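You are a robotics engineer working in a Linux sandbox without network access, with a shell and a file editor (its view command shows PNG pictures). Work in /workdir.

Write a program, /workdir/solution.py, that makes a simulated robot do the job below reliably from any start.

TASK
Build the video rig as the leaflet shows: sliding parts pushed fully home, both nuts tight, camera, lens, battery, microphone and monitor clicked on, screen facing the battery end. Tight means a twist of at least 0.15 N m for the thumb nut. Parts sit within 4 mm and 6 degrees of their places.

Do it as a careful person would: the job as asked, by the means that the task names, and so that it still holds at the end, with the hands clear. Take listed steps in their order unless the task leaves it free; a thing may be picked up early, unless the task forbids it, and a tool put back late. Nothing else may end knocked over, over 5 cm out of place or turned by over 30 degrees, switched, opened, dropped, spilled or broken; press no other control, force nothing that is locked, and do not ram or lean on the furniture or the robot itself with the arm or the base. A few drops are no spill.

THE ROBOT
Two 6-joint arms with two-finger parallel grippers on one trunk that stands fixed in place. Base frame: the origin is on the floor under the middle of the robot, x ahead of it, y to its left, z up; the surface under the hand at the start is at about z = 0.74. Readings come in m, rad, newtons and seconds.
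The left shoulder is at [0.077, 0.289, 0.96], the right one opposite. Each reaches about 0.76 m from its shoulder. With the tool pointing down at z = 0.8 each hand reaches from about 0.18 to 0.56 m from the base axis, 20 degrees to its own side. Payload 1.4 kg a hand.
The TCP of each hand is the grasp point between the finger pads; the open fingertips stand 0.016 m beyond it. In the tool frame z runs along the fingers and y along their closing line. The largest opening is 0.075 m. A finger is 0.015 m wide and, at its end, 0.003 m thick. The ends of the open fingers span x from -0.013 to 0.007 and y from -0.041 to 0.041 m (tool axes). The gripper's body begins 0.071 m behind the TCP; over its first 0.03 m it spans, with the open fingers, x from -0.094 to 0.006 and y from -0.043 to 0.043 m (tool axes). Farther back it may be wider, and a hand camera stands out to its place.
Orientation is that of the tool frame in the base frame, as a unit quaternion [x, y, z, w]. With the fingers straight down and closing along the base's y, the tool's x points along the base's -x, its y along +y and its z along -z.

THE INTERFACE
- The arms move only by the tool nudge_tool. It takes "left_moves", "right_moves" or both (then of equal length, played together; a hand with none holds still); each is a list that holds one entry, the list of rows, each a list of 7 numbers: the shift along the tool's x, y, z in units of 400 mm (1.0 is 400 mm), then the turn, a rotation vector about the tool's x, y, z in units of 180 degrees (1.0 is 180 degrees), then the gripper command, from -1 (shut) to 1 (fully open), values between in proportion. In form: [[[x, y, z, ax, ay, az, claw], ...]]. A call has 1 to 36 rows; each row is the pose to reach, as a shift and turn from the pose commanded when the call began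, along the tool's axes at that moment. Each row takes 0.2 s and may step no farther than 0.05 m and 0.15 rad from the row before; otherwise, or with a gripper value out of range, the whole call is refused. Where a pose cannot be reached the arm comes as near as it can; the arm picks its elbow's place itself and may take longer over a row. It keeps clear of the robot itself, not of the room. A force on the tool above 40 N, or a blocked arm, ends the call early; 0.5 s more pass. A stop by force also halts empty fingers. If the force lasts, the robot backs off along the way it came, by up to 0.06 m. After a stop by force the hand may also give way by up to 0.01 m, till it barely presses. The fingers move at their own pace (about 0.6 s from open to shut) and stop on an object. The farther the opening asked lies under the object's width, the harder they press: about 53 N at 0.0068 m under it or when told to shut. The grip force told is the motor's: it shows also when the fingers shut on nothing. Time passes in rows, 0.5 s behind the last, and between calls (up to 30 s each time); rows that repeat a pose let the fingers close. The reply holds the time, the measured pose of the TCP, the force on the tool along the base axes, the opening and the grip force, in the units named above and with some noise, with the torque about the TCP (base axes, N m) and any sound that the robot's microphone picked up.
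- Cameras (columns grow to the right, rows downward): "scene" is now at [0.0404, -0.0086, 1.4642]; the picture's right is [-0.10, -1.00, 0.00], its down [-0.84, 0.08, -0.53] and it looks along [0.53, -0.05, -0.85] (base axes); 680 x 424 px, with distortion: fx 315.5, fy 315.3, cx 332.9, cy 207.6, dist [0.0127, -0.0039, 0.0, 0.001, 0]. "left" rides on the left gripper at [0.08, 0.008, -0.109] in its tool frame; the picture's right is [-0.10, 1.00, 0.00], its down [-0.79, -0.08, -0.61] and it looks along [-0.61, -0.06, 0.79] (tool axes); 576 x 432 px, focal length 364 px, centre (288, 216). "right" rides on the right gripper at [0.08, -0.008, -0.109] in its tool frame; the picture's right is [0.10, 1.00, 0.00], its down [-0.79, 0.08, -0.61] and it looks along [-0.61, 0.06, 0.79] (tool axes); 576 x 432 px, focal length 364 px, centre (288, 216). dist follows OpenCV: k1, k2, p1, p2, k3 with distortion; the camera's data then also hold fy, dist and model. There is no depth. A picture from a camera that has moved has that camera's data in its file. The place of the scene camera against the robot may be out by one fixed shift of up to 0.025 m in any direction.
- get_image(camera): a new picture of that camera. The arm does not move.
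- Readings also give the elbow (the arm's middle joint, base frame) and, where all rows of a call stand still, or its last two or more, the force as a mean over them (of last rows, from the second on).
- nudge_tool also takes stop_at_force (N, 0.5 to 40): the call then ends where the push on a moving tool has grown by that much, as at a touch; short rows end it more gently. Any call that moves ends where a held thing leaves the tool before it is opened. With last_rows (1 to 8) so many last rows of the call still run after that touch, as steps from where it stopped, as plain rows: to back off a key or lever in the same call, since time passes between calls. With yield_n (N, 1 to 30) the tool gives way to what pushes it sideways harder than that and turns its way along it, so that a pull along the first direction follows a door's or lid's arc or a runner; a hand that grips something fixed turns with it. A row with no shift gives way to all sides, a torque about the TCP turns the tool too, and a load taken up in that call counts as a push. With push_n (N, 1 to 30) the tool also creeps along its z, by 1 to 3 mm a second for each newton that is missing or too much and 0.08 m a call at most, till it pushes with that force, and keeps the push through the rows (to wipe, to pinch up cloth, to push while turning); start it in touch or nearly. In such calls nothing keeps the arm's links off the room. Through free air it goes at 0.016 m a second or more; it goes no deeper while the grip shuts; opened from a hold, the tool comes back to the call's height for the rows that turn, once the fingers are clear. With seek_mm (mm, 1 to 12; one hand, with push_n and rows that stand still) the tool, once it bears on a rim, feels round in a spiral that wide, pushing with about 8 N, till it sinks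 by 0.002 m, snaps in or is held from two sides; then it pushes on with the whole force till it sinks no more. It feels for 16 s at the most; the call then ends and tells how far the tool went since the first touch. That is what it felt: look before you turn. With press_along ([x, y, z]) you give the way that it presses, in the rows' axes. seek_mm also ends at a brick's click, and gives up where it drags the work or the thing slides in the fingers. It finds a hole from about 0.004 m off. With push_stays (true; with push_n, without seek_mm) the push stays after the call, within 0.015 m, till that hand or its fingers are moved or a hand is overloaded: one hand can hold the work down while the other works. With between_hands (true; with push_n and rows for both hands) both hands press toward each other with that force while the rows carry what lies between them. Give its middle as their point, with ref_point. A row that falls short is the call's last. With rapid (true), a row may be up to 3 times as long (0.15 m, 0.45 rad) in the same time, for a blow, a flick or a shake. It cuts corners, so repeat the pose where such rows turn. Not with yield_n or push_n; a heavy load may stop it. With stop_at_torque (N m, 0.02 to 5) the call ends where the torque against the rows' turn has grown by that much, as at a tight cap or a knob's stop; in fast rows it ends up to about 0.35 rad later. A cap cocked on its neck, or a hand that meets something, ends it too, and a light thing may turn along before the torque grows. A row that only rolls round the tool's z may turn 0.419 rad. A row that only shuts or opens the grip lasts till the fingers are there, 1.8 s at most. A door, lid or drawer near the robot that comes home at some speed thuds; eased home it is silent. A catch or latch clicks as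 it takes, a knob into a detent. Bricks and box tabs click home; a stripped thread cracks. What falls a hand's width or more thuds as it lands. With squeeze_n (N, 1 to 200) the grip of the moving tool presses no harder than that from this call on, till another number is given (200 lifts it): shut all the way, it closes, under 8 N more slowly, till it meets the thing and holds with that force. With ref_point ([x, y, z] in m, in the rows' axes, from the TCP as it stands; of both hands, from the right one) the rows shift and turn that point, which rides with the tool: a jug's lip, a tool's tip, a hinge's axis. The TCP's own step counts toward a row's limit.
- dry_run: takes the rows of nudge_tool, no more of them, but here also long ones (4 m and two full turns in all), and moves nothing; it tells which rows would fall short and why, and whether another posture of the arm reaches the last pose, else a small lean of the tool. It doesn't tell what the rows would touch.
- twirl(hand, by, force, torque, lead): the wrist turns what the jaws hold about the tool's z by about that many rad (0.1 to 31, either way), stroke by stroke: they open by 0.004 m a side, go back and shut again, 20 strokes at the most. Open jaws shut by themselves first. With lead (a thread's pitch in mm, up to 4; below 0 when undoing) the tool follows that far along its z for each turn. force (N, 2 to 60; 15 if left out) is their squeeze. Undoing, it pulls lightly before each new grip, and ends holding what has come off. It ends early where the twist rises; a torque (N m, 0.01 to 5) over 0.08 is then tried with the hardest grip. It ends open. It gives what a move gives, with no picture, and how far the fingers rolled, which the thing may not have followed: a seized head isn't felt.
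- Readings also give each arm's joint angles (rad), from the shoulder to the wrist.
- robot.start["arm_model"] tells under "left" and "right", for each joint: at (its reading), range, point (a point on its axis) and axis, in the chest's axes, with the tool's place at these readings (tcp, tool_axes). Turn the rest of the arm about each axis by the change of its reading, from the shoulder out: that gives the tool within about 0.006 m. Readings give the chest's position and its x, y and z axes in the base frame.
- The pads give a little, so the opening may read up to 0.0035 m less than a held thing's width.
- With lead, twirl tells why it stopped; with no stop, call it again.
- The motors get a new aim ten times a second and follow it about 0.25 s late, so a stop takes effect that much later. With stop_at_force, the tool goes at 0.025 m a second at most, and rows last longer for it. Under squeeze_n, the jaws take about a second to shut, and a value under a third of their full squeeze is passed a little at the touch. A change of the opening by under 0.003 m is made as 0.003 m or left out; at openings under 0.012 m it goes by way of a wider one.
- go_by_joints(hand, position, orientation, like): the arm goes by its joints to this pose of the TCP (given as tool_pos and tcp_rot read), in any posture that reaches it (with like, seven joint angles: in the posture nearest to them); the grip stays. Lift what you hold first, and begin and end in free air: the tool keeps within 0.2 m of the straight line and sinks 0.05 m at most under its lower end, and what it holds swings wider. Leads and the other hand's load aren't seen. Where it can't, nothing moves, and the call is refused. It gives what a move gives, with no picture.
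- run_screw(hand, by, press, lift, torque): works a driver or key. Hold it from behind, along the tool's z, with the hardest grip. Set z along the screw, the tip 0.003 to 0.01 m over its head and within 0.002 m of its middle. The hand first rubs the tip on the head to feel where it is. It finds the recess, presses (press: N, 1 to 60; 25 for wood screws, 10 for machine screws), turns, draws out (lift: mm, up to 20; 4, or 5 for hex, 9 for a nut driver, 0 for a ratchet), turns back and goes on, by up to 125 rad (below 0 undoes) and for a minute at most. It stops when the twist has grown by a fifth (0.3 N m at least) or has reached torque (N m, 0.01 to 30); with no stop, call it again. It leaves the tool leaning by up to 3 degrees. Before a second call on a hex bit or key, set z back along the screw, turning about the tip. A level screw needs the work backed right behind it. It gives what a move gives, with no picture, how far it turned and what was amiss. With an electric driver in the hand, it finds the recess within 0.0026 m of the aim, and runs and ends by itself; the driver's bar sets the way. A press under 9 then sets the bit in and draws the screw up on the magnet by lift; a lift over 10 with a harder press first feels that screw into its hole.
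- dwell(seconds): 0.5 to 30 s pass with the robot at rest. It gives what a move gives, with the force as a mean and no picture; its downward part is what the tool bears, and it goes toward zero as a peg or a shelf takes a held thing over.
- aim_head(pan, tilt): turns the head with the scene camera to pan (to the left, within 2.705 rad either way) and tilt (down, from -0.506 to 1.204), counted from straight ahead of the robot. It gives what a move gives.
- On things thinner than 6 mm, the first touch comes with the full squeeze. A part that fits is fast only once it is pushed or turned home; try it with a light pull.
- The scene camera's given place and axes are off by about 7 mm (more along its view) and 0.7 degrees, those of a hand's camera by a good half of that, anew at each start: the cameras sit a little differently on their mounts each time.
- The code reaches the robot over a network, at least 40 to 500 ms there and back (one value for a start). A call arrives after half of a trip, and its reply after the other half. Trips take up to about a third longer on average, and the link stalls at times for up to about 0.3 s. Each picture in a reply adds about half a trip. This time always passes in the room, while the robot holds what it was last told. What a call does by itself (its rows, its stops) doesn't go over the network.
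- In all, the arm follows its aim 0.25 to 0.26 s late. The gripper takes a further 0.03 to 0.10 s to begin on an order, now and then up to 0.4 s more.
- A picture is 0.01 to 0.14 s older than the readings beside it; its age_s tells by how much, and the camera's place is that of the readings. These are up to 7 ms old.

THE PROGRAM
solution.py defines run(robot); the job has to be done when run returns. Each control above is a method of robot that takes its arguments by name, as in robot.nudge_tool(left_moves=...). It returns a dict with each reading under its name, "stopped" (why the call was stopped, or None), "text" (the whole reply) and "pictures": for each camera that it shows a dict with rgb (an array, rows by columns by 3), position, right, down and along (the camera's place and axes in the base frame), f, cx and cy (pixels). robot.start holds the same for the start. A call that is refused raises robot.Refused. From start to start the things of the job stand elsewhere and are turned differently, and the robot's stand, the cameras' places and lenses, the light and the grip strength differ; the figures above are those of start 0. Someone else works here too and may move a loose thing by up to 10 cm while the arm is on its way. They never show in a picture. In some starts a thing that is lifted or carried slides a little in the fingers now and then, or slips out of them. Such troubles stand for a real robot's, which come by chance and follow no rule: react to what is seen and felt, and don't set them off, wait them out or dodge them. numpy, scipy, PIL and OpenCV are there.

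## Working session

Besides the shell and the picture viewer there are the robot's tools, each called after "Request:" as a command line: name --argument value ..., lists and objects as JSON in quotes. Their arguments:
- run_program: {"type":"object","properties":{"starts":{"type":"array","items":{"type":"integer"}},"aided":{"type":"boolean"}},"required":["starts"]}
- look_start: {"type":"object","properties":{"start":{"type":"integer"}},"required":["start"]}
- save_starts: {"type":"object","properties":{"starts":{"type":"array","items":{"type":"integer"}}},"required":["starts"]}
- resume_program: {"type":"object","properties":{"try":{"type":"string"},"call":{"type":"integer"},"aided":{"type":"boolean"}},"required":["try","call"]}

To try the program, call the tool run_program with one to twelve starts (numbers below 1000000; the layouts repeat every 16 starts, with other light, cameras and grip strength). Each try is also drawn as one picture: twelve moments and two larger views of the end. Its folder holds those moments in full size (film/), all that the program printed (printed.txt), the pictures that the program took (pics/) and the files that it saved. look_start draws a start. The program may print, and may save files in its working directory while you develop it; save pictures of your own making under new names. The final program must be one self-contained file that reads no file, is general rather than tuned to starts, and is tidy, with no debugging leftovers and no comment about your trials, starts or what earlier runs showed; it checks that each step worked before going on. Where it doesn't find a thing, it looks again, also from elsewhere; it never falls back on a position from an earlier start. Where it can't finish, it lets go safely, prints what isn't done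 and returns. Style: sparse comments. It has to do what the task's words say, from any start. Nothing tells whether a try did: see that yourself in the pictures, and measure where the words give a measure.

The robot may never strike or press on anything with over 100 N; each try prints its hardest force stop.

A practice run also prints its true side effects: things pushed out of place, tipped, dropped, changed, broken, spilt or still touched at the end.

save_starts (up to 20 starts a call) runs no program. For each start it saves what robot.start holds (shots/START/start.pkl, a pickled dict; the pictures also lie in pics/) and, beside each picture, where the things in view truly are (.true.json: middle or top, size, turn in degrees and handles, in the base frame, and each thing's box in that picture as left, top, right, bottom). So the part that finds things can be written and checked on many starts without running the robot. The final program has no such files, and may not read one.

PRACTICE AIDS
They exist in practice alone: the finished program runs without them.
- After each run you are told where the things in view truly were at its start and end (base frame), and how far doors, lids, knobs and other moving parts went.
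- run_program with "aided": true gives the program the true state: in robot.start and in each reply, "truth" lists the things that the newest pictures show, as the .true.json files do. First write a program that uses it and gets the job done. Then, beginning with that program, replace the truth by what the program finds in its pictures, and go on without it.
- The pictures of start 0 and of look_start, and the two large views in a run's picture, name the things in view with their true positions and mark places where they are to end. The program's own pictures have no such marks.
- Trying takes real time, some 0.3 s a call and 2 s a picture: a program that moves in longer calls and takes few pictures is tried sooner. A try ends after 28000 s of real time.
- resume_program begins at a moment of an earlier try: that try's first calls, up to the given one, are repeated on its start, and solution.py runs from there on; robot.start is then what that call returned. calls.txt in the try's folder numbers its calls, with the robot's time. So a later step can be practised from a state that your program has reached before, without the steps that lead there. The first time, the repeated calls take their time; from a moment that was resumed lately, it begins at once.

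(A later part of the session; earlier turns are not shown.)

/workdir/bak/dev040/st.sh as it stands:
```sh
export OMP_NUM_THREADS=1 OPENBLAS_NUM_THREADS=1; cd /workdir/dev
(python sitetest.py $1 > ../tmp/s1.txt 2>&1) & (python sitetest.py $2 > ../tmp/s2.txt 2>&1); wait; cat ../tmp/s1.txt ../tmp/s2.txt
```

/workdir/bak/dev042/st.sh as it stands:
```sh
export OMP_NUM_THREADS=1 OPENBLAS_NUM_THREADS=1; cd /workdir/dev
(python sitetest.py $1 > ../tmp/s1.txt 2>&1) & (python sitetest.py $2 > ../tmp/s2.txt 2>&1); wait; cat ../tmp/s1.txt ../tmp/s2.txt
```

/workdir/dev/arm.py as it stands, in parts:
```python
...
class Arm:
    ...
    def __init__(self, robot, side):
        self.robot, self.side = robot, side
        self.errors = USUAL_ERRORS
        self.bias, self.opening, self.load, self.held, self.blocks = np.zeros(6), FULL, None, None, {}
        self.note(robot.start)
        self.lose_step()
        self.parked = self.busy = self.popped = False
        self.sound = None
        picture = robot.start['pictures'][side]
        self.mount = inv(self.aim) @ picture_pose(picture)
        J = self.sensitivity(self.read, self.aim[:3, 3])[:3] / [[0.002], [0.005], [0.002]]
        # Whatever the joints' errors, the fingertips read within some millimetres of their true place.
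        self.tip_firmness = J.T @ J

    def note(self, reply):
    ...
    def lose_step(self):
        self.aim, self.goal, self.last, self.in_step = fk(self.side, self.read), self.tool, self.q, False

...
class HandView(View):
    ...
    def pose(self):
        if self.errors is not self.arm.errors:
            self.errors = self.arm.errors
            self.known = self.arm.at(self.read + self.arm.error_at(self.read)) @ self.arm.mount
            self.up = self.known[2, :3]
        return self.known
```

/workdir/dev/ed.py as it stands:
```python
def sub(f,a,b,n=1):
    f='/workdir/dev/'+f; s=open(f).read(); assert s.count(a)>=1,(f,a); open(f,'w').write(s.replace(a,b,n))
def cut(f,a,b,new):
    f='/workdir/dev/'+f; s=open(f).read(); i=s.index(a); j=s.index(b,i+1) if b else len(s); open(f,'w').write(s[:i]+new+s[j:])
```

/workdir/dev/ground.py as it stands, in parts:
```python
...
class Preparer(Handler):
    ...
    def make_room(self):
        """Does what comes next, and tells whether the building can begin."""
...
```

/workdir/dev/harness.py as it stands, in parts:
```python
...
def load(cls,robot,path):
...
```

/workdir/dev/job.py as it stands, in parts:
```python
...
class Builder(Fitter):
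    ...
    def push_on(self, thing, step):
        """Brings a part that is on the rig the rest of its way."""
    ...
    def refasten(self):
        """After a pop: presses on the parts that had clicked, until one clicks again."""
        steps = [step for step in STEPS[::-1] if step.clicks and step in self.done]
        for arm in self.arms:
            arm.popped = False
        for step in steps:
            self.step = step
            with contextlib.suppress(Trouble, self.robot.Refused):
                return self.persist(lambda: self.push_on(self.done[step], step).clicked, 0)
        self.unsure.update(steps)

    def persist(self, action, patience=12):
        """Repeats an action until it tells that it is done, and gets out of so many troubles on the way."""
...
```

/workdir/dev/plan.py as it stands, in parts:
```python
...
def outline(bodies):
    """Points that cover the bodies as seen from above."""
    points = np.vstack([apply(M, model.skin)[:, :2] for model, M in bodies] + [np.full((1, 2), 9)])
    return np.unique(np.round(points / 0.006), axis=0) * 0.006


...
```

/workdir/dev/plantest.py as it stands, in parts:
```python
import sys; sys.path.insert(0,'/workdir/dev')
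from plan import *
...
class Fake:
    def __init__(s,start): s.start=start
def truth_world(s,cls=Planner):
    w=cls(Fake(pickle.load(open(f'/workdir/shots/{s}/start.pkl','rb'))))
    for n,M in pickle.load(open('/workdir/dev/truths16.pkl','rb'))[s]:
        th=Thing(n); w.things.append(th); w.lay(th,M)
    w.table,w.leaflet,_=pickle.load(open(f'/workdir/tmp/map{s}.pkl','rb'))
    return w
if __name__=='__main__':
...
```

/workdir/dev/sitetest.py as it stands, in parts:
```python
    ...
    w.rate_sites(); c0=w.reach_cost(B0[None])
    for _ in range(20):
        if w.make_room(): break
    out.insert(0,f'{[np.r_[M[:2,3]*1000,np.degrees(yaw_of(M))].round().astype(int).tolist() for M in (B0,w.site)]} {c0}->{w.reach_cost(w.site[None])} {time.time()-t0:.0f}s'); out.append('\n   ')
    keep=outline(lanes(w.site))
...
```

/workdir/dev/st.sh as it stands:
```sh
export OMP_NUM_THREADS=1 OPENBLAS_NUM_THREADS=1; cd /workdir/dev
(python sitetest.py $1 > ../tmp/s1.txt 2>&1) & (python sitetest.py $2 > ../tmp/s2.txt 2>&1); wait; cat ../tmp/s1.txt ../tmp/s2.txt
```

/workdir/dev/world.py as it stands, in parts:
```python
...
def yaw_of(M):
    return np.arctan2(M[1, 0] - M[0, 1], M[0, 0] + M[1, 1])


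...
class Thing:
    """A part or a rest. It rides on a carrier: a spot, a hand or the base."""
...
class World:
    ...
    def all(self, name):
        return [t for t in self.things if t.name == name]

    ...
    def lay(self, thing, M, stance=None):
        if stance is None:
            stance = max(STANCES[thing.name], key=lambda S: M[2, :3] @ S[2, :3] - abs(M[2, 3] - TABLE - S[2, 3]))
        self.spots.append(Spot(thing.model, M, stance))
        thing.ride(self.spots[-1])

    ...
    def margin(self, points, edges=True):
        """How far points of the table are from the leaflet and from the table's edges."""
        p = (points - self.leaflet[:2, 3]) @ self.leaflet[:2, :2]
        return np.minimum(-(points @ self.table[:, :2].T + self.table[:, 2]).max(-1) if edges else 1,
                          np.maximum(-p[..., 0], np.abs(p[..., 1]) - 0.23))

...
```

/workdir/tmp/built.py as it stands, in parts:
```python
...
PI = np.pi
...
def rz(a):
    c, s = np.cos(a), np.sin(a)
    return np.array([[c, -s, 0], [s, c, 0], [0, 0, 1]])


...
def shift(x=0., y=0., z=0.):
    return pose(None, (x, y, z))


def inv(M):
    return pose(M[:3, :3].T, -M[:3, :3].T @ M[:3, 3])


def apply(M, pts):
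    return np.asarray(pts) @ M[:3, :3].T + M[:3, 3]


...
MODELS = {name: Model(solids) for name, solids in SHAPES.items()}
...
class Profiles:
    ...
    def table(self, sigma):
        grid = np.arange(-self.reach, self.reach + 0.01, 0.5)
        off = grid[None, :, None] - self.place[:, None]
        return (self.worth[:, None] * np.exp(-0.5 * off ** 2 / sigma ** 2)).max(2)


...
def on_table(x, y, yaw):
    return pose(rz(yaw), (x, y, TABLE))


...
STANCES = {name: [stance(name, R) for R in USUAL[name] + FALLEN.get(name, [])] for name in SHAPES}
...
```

```bash
cd /workdir/dev && export OMP_NUM_THREADS=1 OPENBLAS_NUM_THREADS=1 && cat > /workdir/tmp/e8.py <<'EOF'
import sys; sys.path.insert(0,'/workdir/dev')
from ed import *
sub('arm.py',"""        self.note(robot.start)
        self.lose_step()
        self.parked = self.busy = self.popped = False
        self.sound = None
""","""        self.parked, self.busy, self.popped, self.sound = False, False, False, None
        self.note(robot.start)
        self.lose_step()
""")
sub('job.py',"""            arm.popped = False
""","""            arm.popped, arm.sound = False, None
""")
sub('job.py',"""                return self.persist(lambda: self.push_on(self.done[step], step).clicked, 0)
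""","""                self.persist(lambda: self.push_on(self.done[step], step), 0)
            if any(arm.clicked for arm in self.arms):
                return
""")
EOF
python /workdir/tmp/e8.py; cat > /workdir/tmp/f3.py <<'EOF'
import sys; sys.path.insert(0,'/workdir/dev')
from plantest import *
np.set_printoptions(precision=2,suppress=True,linewidth=190)
D={}
for s in range(16):
    w=truth_world(s); L=w.leaflet
    t=np.linspace(0,1,1001)[:,None]
    def edge(p,d):
        P=apply(L,np.array(p)+t*np.array(d))[:,:2]; return round(float(t[np.argmax((P@w.table[:,:2].T+w.table[:,2]).max(1)>0),0]),2)
    gaps=[]
    for a in w.things:
        M=inv(L)@a.M; k=int(np.argmax([S[2,:3]@a.M[2,:3] for S in STANCES[a.name]])); F=M@inv(STANCES[a.name][k])
        D.setdefault(a.name,[]).append([*apply(M,a.model.centre)[:2],np.degrees(yaw_of(F)),k])
        gaps.append(min(cKDTree(outline([(b.model,b.M)])[:-1]).query(outline([(a.model,a.M)])[:-1])[0].min() for b in w.things if b.name.split()[0]!=a.name.split()[0]))
    print(s,L[:2,3],round(np.degrees(yaw_of(L))),edge((0,0,0),(-1,0,0)),edge((-.2,0,0),(0,1,0)),edge((-.2,0,0),(0,-1,0)),'gap',round(min(gaps),3))
for n,v in D.items():
    v=np.array(v); print(n,v[:,:2].min(0),v[:,:2].max(0),np.sort(v[:,2]).round().astype(int),np.bincount(v[:,3].astype(int)),len(STANCES[n]))
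pickle.dump(D,open('/workdir/tmp/D.pkl','wb'))
EOF
python /workdir/tmp/f3.py; sed -n '/def slots/,/def gone\|def map_table/p' world.py | head -24
```

```text
0 [0.75 0.15] 0 0.44 0.51 0.7 gap 0.024
1 [0.61 0.01] 4 0.45 0.62 0.59 gap 0.035
2 [0.67 0.08] 2 0.46 0.55 0.66 gap 0.018
3 [0.67 0.18] 0 0.46 0.58 0.62 gap 0.025
4 [0.61 0.19] -2 0.45 0.56 0.64 gap 0.027
5 [0.71 0.04] 2 0.45 0.59 0.62 gap 0.03
6 [0.62 0.06] 4 0.46 0.67 0.54 gap 0.042
7 [0.72 0.01] 6 0.46 0.68 0.54 gap 0.031
8 [ 0.65 -0.06] 0 0.44 0.68 0.54 gap 0.018
9 [ 0.66 -0.03] -6 0.45 0.68 0.54 gap 0.018
10 [ 0.66 -0.04] 0 0.45 0.66 0.55 gap 0.025
11 [ 0.59 -0.09] 2 0.43 0.72 0.49 gap 0.018
12 [ 0.65 -0.02] 0 0.44 0.59 0.63 gap 0.035
13 [0.67 0.  ] 4 0.46 0.68 0.53 gap 0.019
14 [ 0.61 -0.03] -4 0.45 0.64 0.58 gap 0.024
15 [0.63 0.07] 2 0.47 0.66 0.55 gap 0.025
base [-0.33 -0.12] [-0.16  0.15] [-150 -132 -105 -100  -85  -83  -45    0   12   19   19   74   74   94   94  160] [16] 1
rod [-0.42  0.16] [-0.25  0.43] [ 60  60  66  66  67  67  72  72  77  77  87  87  87  87  88  88  91  91  92  92  93  93  95  95  96  96  97  97 113 113 116 116] [32] 2
focus [-0.23 -0.12] [-0.03  0.36] [-177 -152 -144 -119 -104  -93  -51  -42  -28   -2   45  101  110  110  135  172] [16] 3
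matte [-0.39  0.11] [0.07 0.57] [-173 -156 -155 -146  -81  -78  -67  -36  -30  -21    5   51  139  148  162  165] [16] 3
filter [-0.27  0.31] [-0.07  0.53] [-127 -120 -119 -103 -100  -99  -90  -88  -79  -76  -74  -73  -66  -66  -60  -60] [ 0 16] 2
plate [-0.35 -0.51] [-0.01 -0.01] [-176 -125 -108  -93  -78  -25   -5    8   36   57   63   68  100  116  155  177] [16] 1
camera [-0.43 -0.56] [-0.08 -0.17] [-92 -28 -17  -2  52  66  93  95  96  99 102 150 165 165 171 174] [ 1 15] 5
lens [-0.42 -0.07] [-0.27  0.21] [-130 -117 -116 -114 -106 -103  -97  -95  -91  -89  -85  -84  -78  -77  -76  -62] [16] 3
battery [-0.41 -0.59] [-0.08 -0.06] [-177 -157 -150 -134 -114  -88  -59  -52   21   61   64   93  156  156  169  174] [ 0 16] 6
nut [-0.45 -0.5 ] [-0.06  0.28] [-175 -175 -156 -154 -150 -112 -106  -98  -89  -66  -31  -21  -13  -11   10   31   33   33   89   96   96   97   98  104  108  112  118  120  136  142  166  167] [32] 3
mic [-0.37 -0.51] [-0.01  0.03] [-177 -122 -108  -94  -94  -68  -34   -3    2   43   44   92   95  102  113  168] [ 0 16] 4
monitor [-0.41 -0.61] [ 0.05 -0.16] [-174 -173 -159 -153 -148 -145 -142  -42  -41  -21    3   10   58   69   71   85] [ 0 16] 5
lens rest [-0.42 -0.07] [-0.27  0.21] [-130 -117 -115 -113 -105 -103  -97  -94  -90  -88  -85  -84  -78  -76  -76  -62] [16] 1
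rod rest [-0.39  0.17] [-0.28  0.42] [-120 -114 -113 -108 -103  -93  -93  -92  -89  -88  -87  -85  -84  -83  -67  -64] [16] 1
filter rest [-0.27  0.31] [-0.07  0.53] [-127 -120 -119 -103 -100  -99  -90  -88  -79  -76  -74  -73  -66  -66  -60  -60] [16] 1
    def slots(self, thing):
        """The free places for a thing on its rest."""
        return [M for rest in self.all(thing.name + ' rest') if rest.known for _, place in CRADLED[rest.name]
                for M in (rest.M @ pose(rz(yaw)) @ shift(*np.array(place) / 1000) for yaw in (0, PI))
                if body_distance(skin_balls(thing.model, M), self.bodies(thing, rest)) > 0.005]

    def find(self, thing, views, last=None):
        """Looks for a thing anywhere in these views, and lays it where it is found. It may have a last known spot."""
        model, bodies, guesses, best, most = thing.model, self.bodies(thing), [], None, 0.08
        for m in sorted((m for v in views for m in candidates(v, thing.name, bool(last))), key=lambda m: -m.quality):
            spot = Spot(model, m.place, m.stance)
            core = np.array([(*apply(spot.M, model.centre), 0.008), (*spot.P[:3, 3], 0.002)])
            free = body_distance(skin_balls(model, spot.M), bodies) > -0.004 and body_distance(core, bodies) > 0
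            near = [gap(spot.P, g.P) for g in guesses if g.stance is spot.stance]
            if free and len(guesses) < 6 and not any(d < 0.02 and (a < 0.3 or thing.name == 'nut') for d, a in near):
                guesses.append(spot)
        if last:
            guesses += [last] + [Spot(model, M, STANCES[thing.name][-1]) for M in self.slots(thing)]
        for spot in guesses:
            matches = self.matches(views, thing, spot.M)
            support = sum(m.shown * (m.quality - 0.28) for m in matches)
            if support > most:
                best, most = (spot, matches), support
        if not best:
```

```bash
cd /workdir/dev && export OMP_NUM_THREADS=1 OPENBLAS_NUM_THREADS=1 && free -m | head -2; grep -n "^CRADLED" -A3 world.py; cat > gen.py <<'EOF'
# random layouts like the 16 known ones -> /workdir/tmp/synth.pkl (numbers from 100 on)
from plantest import *
R=np.random.default_rng(1); D={}
for s in range(16):
    w=truth_world(s); L=w.leaflet; t=np.linspace(0,1,1001)[:,None]
    def edge(p,d):
        P=apply(L,np.array(p)+t*np.array(d))[:,:2]; return float(t[np.argmax((P@w.table[:,:2].T+w.table[:,2]).max(1)>0),0])
    C=L@shift(0,(edge((-.2,0,0),(0,1,0))-edge((-.2,0,0),(0,-1,0)))/2,0); D.setdefault('C',[]).append(C[:2,3])
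    for a in w.things: D.setdefault(a.name,[]).append(apply(inv(C),a.centre)[:2])
    if s==0: W0=w
box={n:(np.min(v,0)-0.005,np.max(v,0)+0.005) for n,v in D.items()}
out={}
for s in range(100,400):
  while 1:
    C=on_table(*R.uniform(*box['C']),R.uniform(-.11,.11)); L=C@shift(0,R.uniform(-.1,.1),0)
    table=ConvexHull(apply(C,[(x,y,0) for x in (-.45,.25) for y in (-.605,.605)])[:,:2]).equations
    W0.table,W0.leaflet=table,L; things=[]; ok=True
    for n in ['base','rod rest','filter rest','lens rest','camera','matte','focus','plate','battery','mic','monitor','nut','nut']:
        for _ in range(200):
            yaw=np.radians(R.uniform(-125,-57)) if 'rest' in n else R.uniform(-PI,PI)
            k=int(n in('battery','mic','monitor') or n=='camera' and R.random()>.1)
            S=pose(rz(yaw))@STANCES[n][k]; c=apply(S,MODELS[n].centre); M=C@shift(*(R.uniform(*box[n])-c[:2]),0)@S
            new=[(n,M)]
            if 'rest' in n: r=W0.all(n)[0]; new+=[(t.name,M@inv(r.M)@t.M) for t in W0.all(n[:-5])]
            P=outline([(MODELS[a],B) for a,B in new])[:-1]
            if W0.margin(P,False).min()>0.02 and W0.margin(P).min()>-0.002 and cKDTree(outline([(MODELS[a],B) for a,B in things])).query(P)[0].min()>0.02: things+=new; break
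        else: ok=False; break
    if ok: break
  out[s]=things,table,L
pickle.dump(out,open('/workdir/tmp/synth.pkl','wb')); print(box['C'])
EOF
cat > /workdir/tmp/e9.py <<'EOF'
import sys; sys.path.insert(0,'/workdir/dev')
from ed import *
sub('plantest.py',"def truth_world(s,cls=Planner):\n","""def truth_world(s,cls=Planner):
    if s>=100:
        w=cls(Fake(pickle.load(open(f'/workdir/shots/0/start.pkl','rb')))); things,w.table,w.leaflet=pickle.load(open('/workdir/tmp/synth.pkl','rb'))[s]
        for n,M in things: th=Thing(n); w.things.append(th); w.lay(th,M)
        return w
""")
sub('sitetest.py',"""    for _ in range(20):
        if w.make_room(): break
""","""    try:
        for _ in range(30):
            if w.make_room(): break
        else: out.append('FAILroom')
    except Trouble as e: print(s,'FAIL',e,flush=True); continue
""")
EOF
python /workdir/tmp/e9.py; time python gen.py; (bash st.sh "$(seq -s' ' 100 2 158)" "$(seq -s' ' 101 2 159)" > /workdir/tmp/syn.txt &) ; sleep 420; cat ../tmp/s1.txt ../tmp/s2.txt
```

```text
               total        used        free      shared  buff/cache   available
Mem:            3984         354        3443          13         436        3630
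(array([ 0.58109126, -0.0425    ]), array([0.755, 0.163]))
100 [[415, 219, -72], [420, 100, -110]] [7.8]->[6.5] 23s >foc D D D 
    rod:l0.0 rod:l0.0 foc:l0.0 cam:rrl0.0 len:l0.0 mat:FAIL bat:rll0.0 fil:l0.3 pla:l0.2 nut:rl0.0 nut:rl0.0 mic:rrl0.3 mon:rrl0.2 l0.7 l0.7 NOfocus l0.2 [19, 19]
102 [[448, -4, -129], [400, -40, -60]] [inf]->[3.5] 19s D D D 
    rod:l0.0 rod:l0.0 foc:l0.1 cam:r0.0 len:l0.0 mat:ll0.0 bat:rrr0.0 fil:l0.0 pla:r0.0 nut:l0.0 nut:rr0.0 mic:rrr0.1 mon:rrrr0.2 l0.6 l0.7 l3.4 l0.2 [19, 19]
104 [[363, 66, 11], [340, 20, -120]] [inf]->[0.7] 23s >mat >mon D D D D D 
    rod:l0.0 rod:l0.0 foc:ll0.0 cam:rrrr0.1 len:l0.0 mat:l0.0 bat:rrl0.0 fil:l0.2 pla:r0.2 nut:l0.3 nut:r0.0 mic:rrr0.3 mon:rr0.0 l0.7 l0.7 NOfocus l0.2 [19, 19]
106 [[382, 113, -53], [372, 74, -64]] [7.7]->[3.9] 38s >bat >len D 
    rod:l0.0 rod:l0.0 foc:ll0.0 cam:rrl0.0 len:l0.0 mat:l0.2 bat:ll0.0 fil:l0.0 pla:r0.2 nut:FAIL nut:FAIL mic:rr0.9 mon:rrl0.1 l0.6 l0.7 NOfocus l0.2 [19, 19]
108 [[377, 206, -91], [320, 40, -110]] [6.2]->[2.1] 25s >foc >mic >len D D D D 
    rod:l0.0 rod:l0.0 foc:l0.0 cam:rrr0.1 len:l0.0 mat:FAIL bat:lll0.0 fil:l0.2 pla:r0.2 nut:l0.0 nut:l0.0 mic:ll0.1 mon:rrr0.0 l0.7 l0.7 NOfocus l0.2 [19, 19]
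110 [[492, -116, -24], [431, -105, -75]] [inf]->[5.4] 13s >nut D D >len 
    rod:l0.5 rod:l0.0 foc:ll0.0 cam:rrr0.0 len:l0.0 mat:ll0.0 bat:rrr0.0 fil:l0.3 pla:r0.2 nut:r0.0 nut:lr0.0 mic:rr0.2 mon:rrr0.2 l0.6 l0.7 l3.5 l0.2 [19, 19]
112 [[535, -4, 124], [440, -80, -40]] [inf]->[6.3] 34s >cam D D D D D D 
    rod:l0.0 rod:ll0.0 foc:ll0.0 cam:rr0.0 len:l0.0 mat:l0.0 bat:FAIL fil:l0.8 pla:r0.2 nut:r0.0 nut:lr0.2 mic:FAIL mon:rrrr0.2 r0.7 r0.6 l3.4 r0.2 [19, 19]
114 [[418, -34, 143], [340, -80, -120]] [inf]->[0.3] 88s >foc >mic D D D D 
    rod:FAIL rod:FAIL foc:l0.0 cam:rrlll0.0 len:l0.0 mat:l0.4 bat:rlll0.2 fil:l0.2 pla:r0.0 nut:l0.0 nut:rr0.0 mic:r0.2 mon:rrr0.0 l0.7 l0.7 r3.3 l0.2 [19, 19]
116 [[322, -45, 54], [400, -20, 50]] [inf]->[2.1] 19s >foc >nut >cam >cam D D 
    rod:l0.0 rod:l0.2 foc:r0.0 cam:lll0.0 len:lr0.0 mat:lr0.0 bat:rll0.0 fil:l0.4 pla:r0.7 nut:r0.0 nut:r0.0 mic:rr0.1 mon:rrl0.2 r0.7 r0.6 r3.3 r0.2 [19, 19]
118 [[425, -2, 52], [420, 40, 60]] [inf]->[6.6] 13s >mon D 
    rod:l0.3 rod:l0.0 foc:lr0.0 cam:rrr0.4 len:rr0.0 mat:l*r0.2 bat:rrr0.4 fil:l0.4 pla:rr0.2 nut:r0.0 nut:l0.0 mic:rrr0.1 mon:rrl0.2 r0.7 r0.6 r3.3 r0.2 [19, 19]
101 [[463, 62, 33], [400, 20, 40]] [inf]->[5.1] 22s >cam D D 
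    rod:l0.0 rod:l0.0 foc:ll0.0 cam:rr0.0 len:lr0.0 mat:lr0.0 bat:rll0.0 fil:l0.2 pla:r0.2 nut:r0.0 nut:rl0.0 mic:rrr0.1 mon:rll0.2 r0.6 r0.6 r3.3 r0.2 [19, 19]
103 [[347, 33, -138], [320, 20, -120]] [inf]->[0.7] 16s >len D 
    rod:l0.0 rod:l0.0 foc:l0.2 cam:rrr0.0 len:l0.0 mat:l0.1 bat:rll0.0 fil:l0.2 pla:r0.2 nut:l0.0 nut:l0.0 mic:rrr0.3 mon:rlr0.0 l0.7 l0.7 NOfocus l0.2 [19, 19]
105 [[430, -1, -23], [400, -100, -90]] [inf]->[4.8] 15s >nut >mic D D D 
    rod:l0.0 rod:l0.0 foc:ll0.0 cam:rrr0.0 len:l0.0 mat:ll0.0 bat:rrr0.0 fil:l0.2 pla:r0.0 nut:r0.0 nut:rr0.0 mic:rr0.2 mon:rrrr0.0 l0.7 l0.7 r3.4 l0.2 [19, 19]
107 [[311, 173, 104], [380, 100, 60]] [19.9]->[3.8] 39s >pla D D >cam >cam D 
    rod:l0.2 rod:l0.0 foc:l0.0 cam:rl0.0 len:FAIL mat:l0.0 bat:rll0.0 fil:l0.2 pla:l0.0 nut:l0.0 nut:FAIL mic:rrr0.1 mon:rll0.1 l0.6 r0.7 r3.3 r0.2 [19, 19]
109 [[447, 123, -132], [397, -29, -116]] [inf]->[7.7] 19s >cam >bat D D D 
    rod:l0.0 rod:l0.0 foc:ll0.0 cam:rr0.1 len:l0.0 mat:ll0.2 bat:rr0.2 fil:l0.3 pla:rr0.2 nut:rl0.2 nut:r0.0 mic:rrr0.3 mon:rrr0.1 l0.7 l0.7 NOfocus l0.2 [13, 19]
111 [[463, 9, -128], [380, -40, -90]] [inf]->[4.7] 16s >len >nut D D D 
    rod:l0.0 rod:l0.0 foc:l[matte]ll0.0 cam:rrr0.0 len:l0.0 mat:l0.0 bat:rr0.2 fil:l0.1 pla:rr0.0 nut:r0.0 nut:r0.0 mic:rrr0.2 mon:rrr0.2 l0.7 l0.7 r3.4 l0.2 [19, 19]
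113 [[352, 102, -1], [420, 120, 40]] [inf]->[4.2] 48s >nut D D 
    rod:l0.0 rod:FAIL foc:l0.0 cam:rrll0.0 len:lr0.6 mat:l0.0 bat:rll0.0 fil:l0.1 pla:r0.4 nut:l0.0 nut:rl0.0 mic:rr0.3 mon:rrl0.2 l0.7 l0.7 r3.3 l0.2 [19, 19]
115 [[568, 93, -46], [460, 160, -30]] [inf]->[14.1] 15s >len >nut D D D 
    rod:l0.0 rod:l0.0 foc:l*l0.0 cam:rrll0.0 len:rl0.6 mat:l0.4 bat:lll0.2 fil:l0.7 pla:rl0.0 nut:rl0.0 nut:rl0.0 mic:rrrl0.1 mon:lll0.6 l0.6 l0.7 l3.3 l0.2 [19, 19]
117 [[552, 46, -121], [440, -80, -50]] [inf]->[7.6] 18s >len >mic >cam D D D D D 
    rod:l0.0 rod:l0.0 foc:l*l0.0 cam:rr0.0 len:l0.0 mat:FAIL bat:rrr0.0 fil:l0.3 pla:rr0.0 nut:rr0.0 nut:lr0.0 mic:rr0.1 mon:rrr0.2 l0.6 r0.7 l3.5 l0.2 [19, 19]
119 [[439, 92, 98], [400, 40, 50]] [inf]->[7.2] 15s >mon D D 
    rod:l0.0 rod:l0.0 foc:lr0.0 cam:rlll0.0 len:lr0.0 mat:ll0.2 bat:rrr0.4 fil:l0.4 pla:rr0.2 nut:l0.0 nut:ll0.0 mic:rr0.1 mon:rll0.2 r0.7 r0.6 r3.3 r0.2 [19, 19]
121 [[319, -132, 123], [300, -80, -130]] [inf]->[2.4] 25s >nut >len >nut D D D D 
    rod:l0.0 rod:l0.0 foc:l0.0 cam:r0.0 len:l0.0 mat:l*l0.0 bat:FAIL fil:l0.2 pla:rr0.0 nut:l0.0 nut:l0.0 mic:rr0.2 mon:rrr0.0 l0.7 l0.7 r3.3 l0.2 [19, 19]
real	0m37.230s
user	0m36.773s
sys	0m0.078s
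```

```bash
cd /workdir/dev; ps aux | grep -E "python|st.sh" | grep -v grep; ls -la; wc -l *.py | tail -50; ls -la ../tmp/s1.txt ../tmp/s2.txt ../tmp/syn.txt 2>&1
```

```text
agent     5985  0.0  0.1   5260  4164 ?        S    02:35   0:00 bash st.sh 100 102 104 106 108 110 112 114 116 118 120 122 124 126 128 130 132 134 136 138 140 142 144 146 148 150 152 154 156 158 101 103 105 107 109 111 113 115 117 119 121 123 125 127 129 131 133 135 137 139 141 143 145 147 149 151 153 155 157 159
total 372
drwxr-xr-x 3 agent agent  4096 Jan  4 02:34 .
drwxr-xr-x 9 agent agent  4096 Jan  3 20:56 ..
drwxr-xr-x 2 agent agent  4096 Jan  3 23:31 __pycache__
-rw-r--r-- 1 agent agent 11178 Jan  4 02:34 arm.py
-rw-r--r-- 1 agent agent 12814 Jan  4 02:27 build.py
-rw-r--r-- 1 agent agent   550 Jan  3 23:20 clicks.py
-rw-r--r-- 1 agent agent  1523 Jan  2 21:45 colstat.py
-rw-r--r-- 1 agent agent  1400 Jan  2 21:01 crops.py
-rw-r--r-- 1 agent agent  2770 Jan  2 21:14 data.py
-rw-r--r-- 1 agent agent  7344 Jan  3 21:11 detect.py
-rw-r--r-- 1 agent agent  1343 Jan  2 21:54 dettest.py
-rw-r--r-- 1 agent agent   274 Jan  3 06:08 ed.py
-rw-r--r-- 1 agent agent   927 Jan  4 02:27 entry.py
-rw-r--r-- 1 agent agent  3863 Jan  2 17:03 explore.py
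-rw-r--r-- 1 agent agent   966 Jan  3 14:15 fin.py
-rw-r--r-- 1 agent agent  1879 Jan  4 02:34 gen.py
-rw-r--r-- 1 agent agent  4007 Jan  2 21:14 geom.py
-rw-r--r-- 1 agent agent 10139 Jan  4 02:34 grasps.py
-rw-r--r-- 1 agent agent  8684 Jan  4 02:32 ground.py
-rw-r--r-- 1 agent agent  4329 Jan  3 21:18 hand.py
-rw-r--r-- 1 agent agent  1039 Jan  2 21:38 handview.py
-rw-r--r-- 1 agent agent  3329 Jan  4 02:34 harness.py
-rw-r--r-- 1 agent agent 14724 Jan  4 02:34 job.py
-rw-r--r-- 1 agent agent  4408 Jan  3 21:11 kin.py
-rw-r--r-- 1 agent agent  2397 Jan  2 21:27 kinfit.py
-rw-r--r-- 1 agent agent   700 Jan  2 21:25 kinfit0.py
-rw-r--r-- 1 agent agent  4085 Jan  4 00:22 make.py
-rw-r--r-- 1 agent agent  4040 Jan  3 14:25 models.py
-rw-r--r-- 1 agent agent   718 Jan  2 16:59 mont.py
-rw-r--r-- 1 agent agent  8152 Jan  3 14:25 motion.py
-rw-r--r-- 1 agent agent   525 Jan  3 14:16 nut.py
-rw-r--r-- 1 agent agent  1012 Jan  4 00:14 nutsum.py
-rwxr-xr-x 1 agent agent   134 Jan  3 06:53 p.sh
-rw-r--r-- 1 agent agent   432 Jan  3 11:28 pic.py
-rw-r--r-- 1 agent agent  1850 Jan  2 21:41 pickviews.py
-rw-r--r-- 1 agent agent 12473 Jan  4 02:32 plan.py
-rw-r--r-- 1 agent agent  1482 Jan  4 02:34 plantest.py
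-rw-r--r-- 1 agent agent  1793 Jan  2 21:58 sdata.py
-rw-r--r-- 1 agent agent  2190 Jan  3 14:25 shapes.py
-rw-r--r-- 1 agent agent  1868 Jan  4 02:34 sitetest.py
-rw-r--r-- 1 agent agent 10894 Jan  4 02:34 skills.py
-rw-r--r-- 1 agent agent  3164 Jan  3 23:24 space.py
-rw-r--r-- 1 agent agent   196 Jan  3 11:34 st.sh
-rw-r--r-- 1 agent agent  3462 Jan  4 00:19 stub.py
-rw-r--r-- 1 agent agent  1499 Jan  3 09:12 survtest.py
-rw-r--r-- 1 agent agent   585 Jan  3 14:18 t1.py
-rw-r--r-- 1 agent agent  1336 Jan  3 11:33 t2.py
-rw-r--r-- 1 agent agent   794 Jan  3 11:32 topv.py
-rw-r--r-- 1 agent agent  1225 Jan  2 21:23 topview.py
-rw-r--r-- 1 agent agent   857 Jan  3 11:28 tr.py
-rw-r--r-- 1 agent agent 44927 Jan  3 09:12 truths16.pkl
-rw-r--r-- 1 agent agent 19210 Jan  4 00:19 vision.py
-rw-r--r-- 1 agent agent  1251 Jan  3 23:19 where.py
-rw-r--r-- 1 agent agent   689 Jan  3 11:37 why.py
-rw-r--r-- 1 agent agent 13813 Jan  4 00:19 world.py
   250 arm.py
   212 build.py
    11 clicks.py
    27 colstat.py
    27 crops.py
    49 data.py
   144 detect.py
    24 dettest.py
     4 ed.py
    17 entry.py
    69 explore.py
    17 fin.py
    30 gen.py
    57 geom.py
   167 grasps.py
   150 ground.py
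    80 hand.py
    16 handview.py
    67 harness.py
   315 job.py
   155 kin.py
    37 kinfit.py
    12 kinfit0.py
    63 make.py
    48 models.py
    16 mont.py
   170 motion.py
    12 nut.py
    18 nutsum.py
     8 pic.py
    30 pickviews.py
   213 plan.py
    28 plantest.py
    35 sdata.py
    49 shapes.py
    35 sitetest.py
   197 skills.py
    70 space.py
    56 stub.py
    27 survtest.py
     9 t1.py
    25 t2.py
    15 topv.py
    21 topview.py
    18 tr.py
   379 vision.py
    15 where.py
    12 why.py
   286 world.py
  3792 total
-rw-r--r-- 1 agent agent 2319 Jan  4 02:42 ../tmp/s1.txt
-rw-r--r-- 1 agent agent 2788 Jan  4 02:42 ../tmp/s2.txt
-rw-r--r-- 1 agent agent    0 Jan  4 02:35 ../tmp/syn.txt
```

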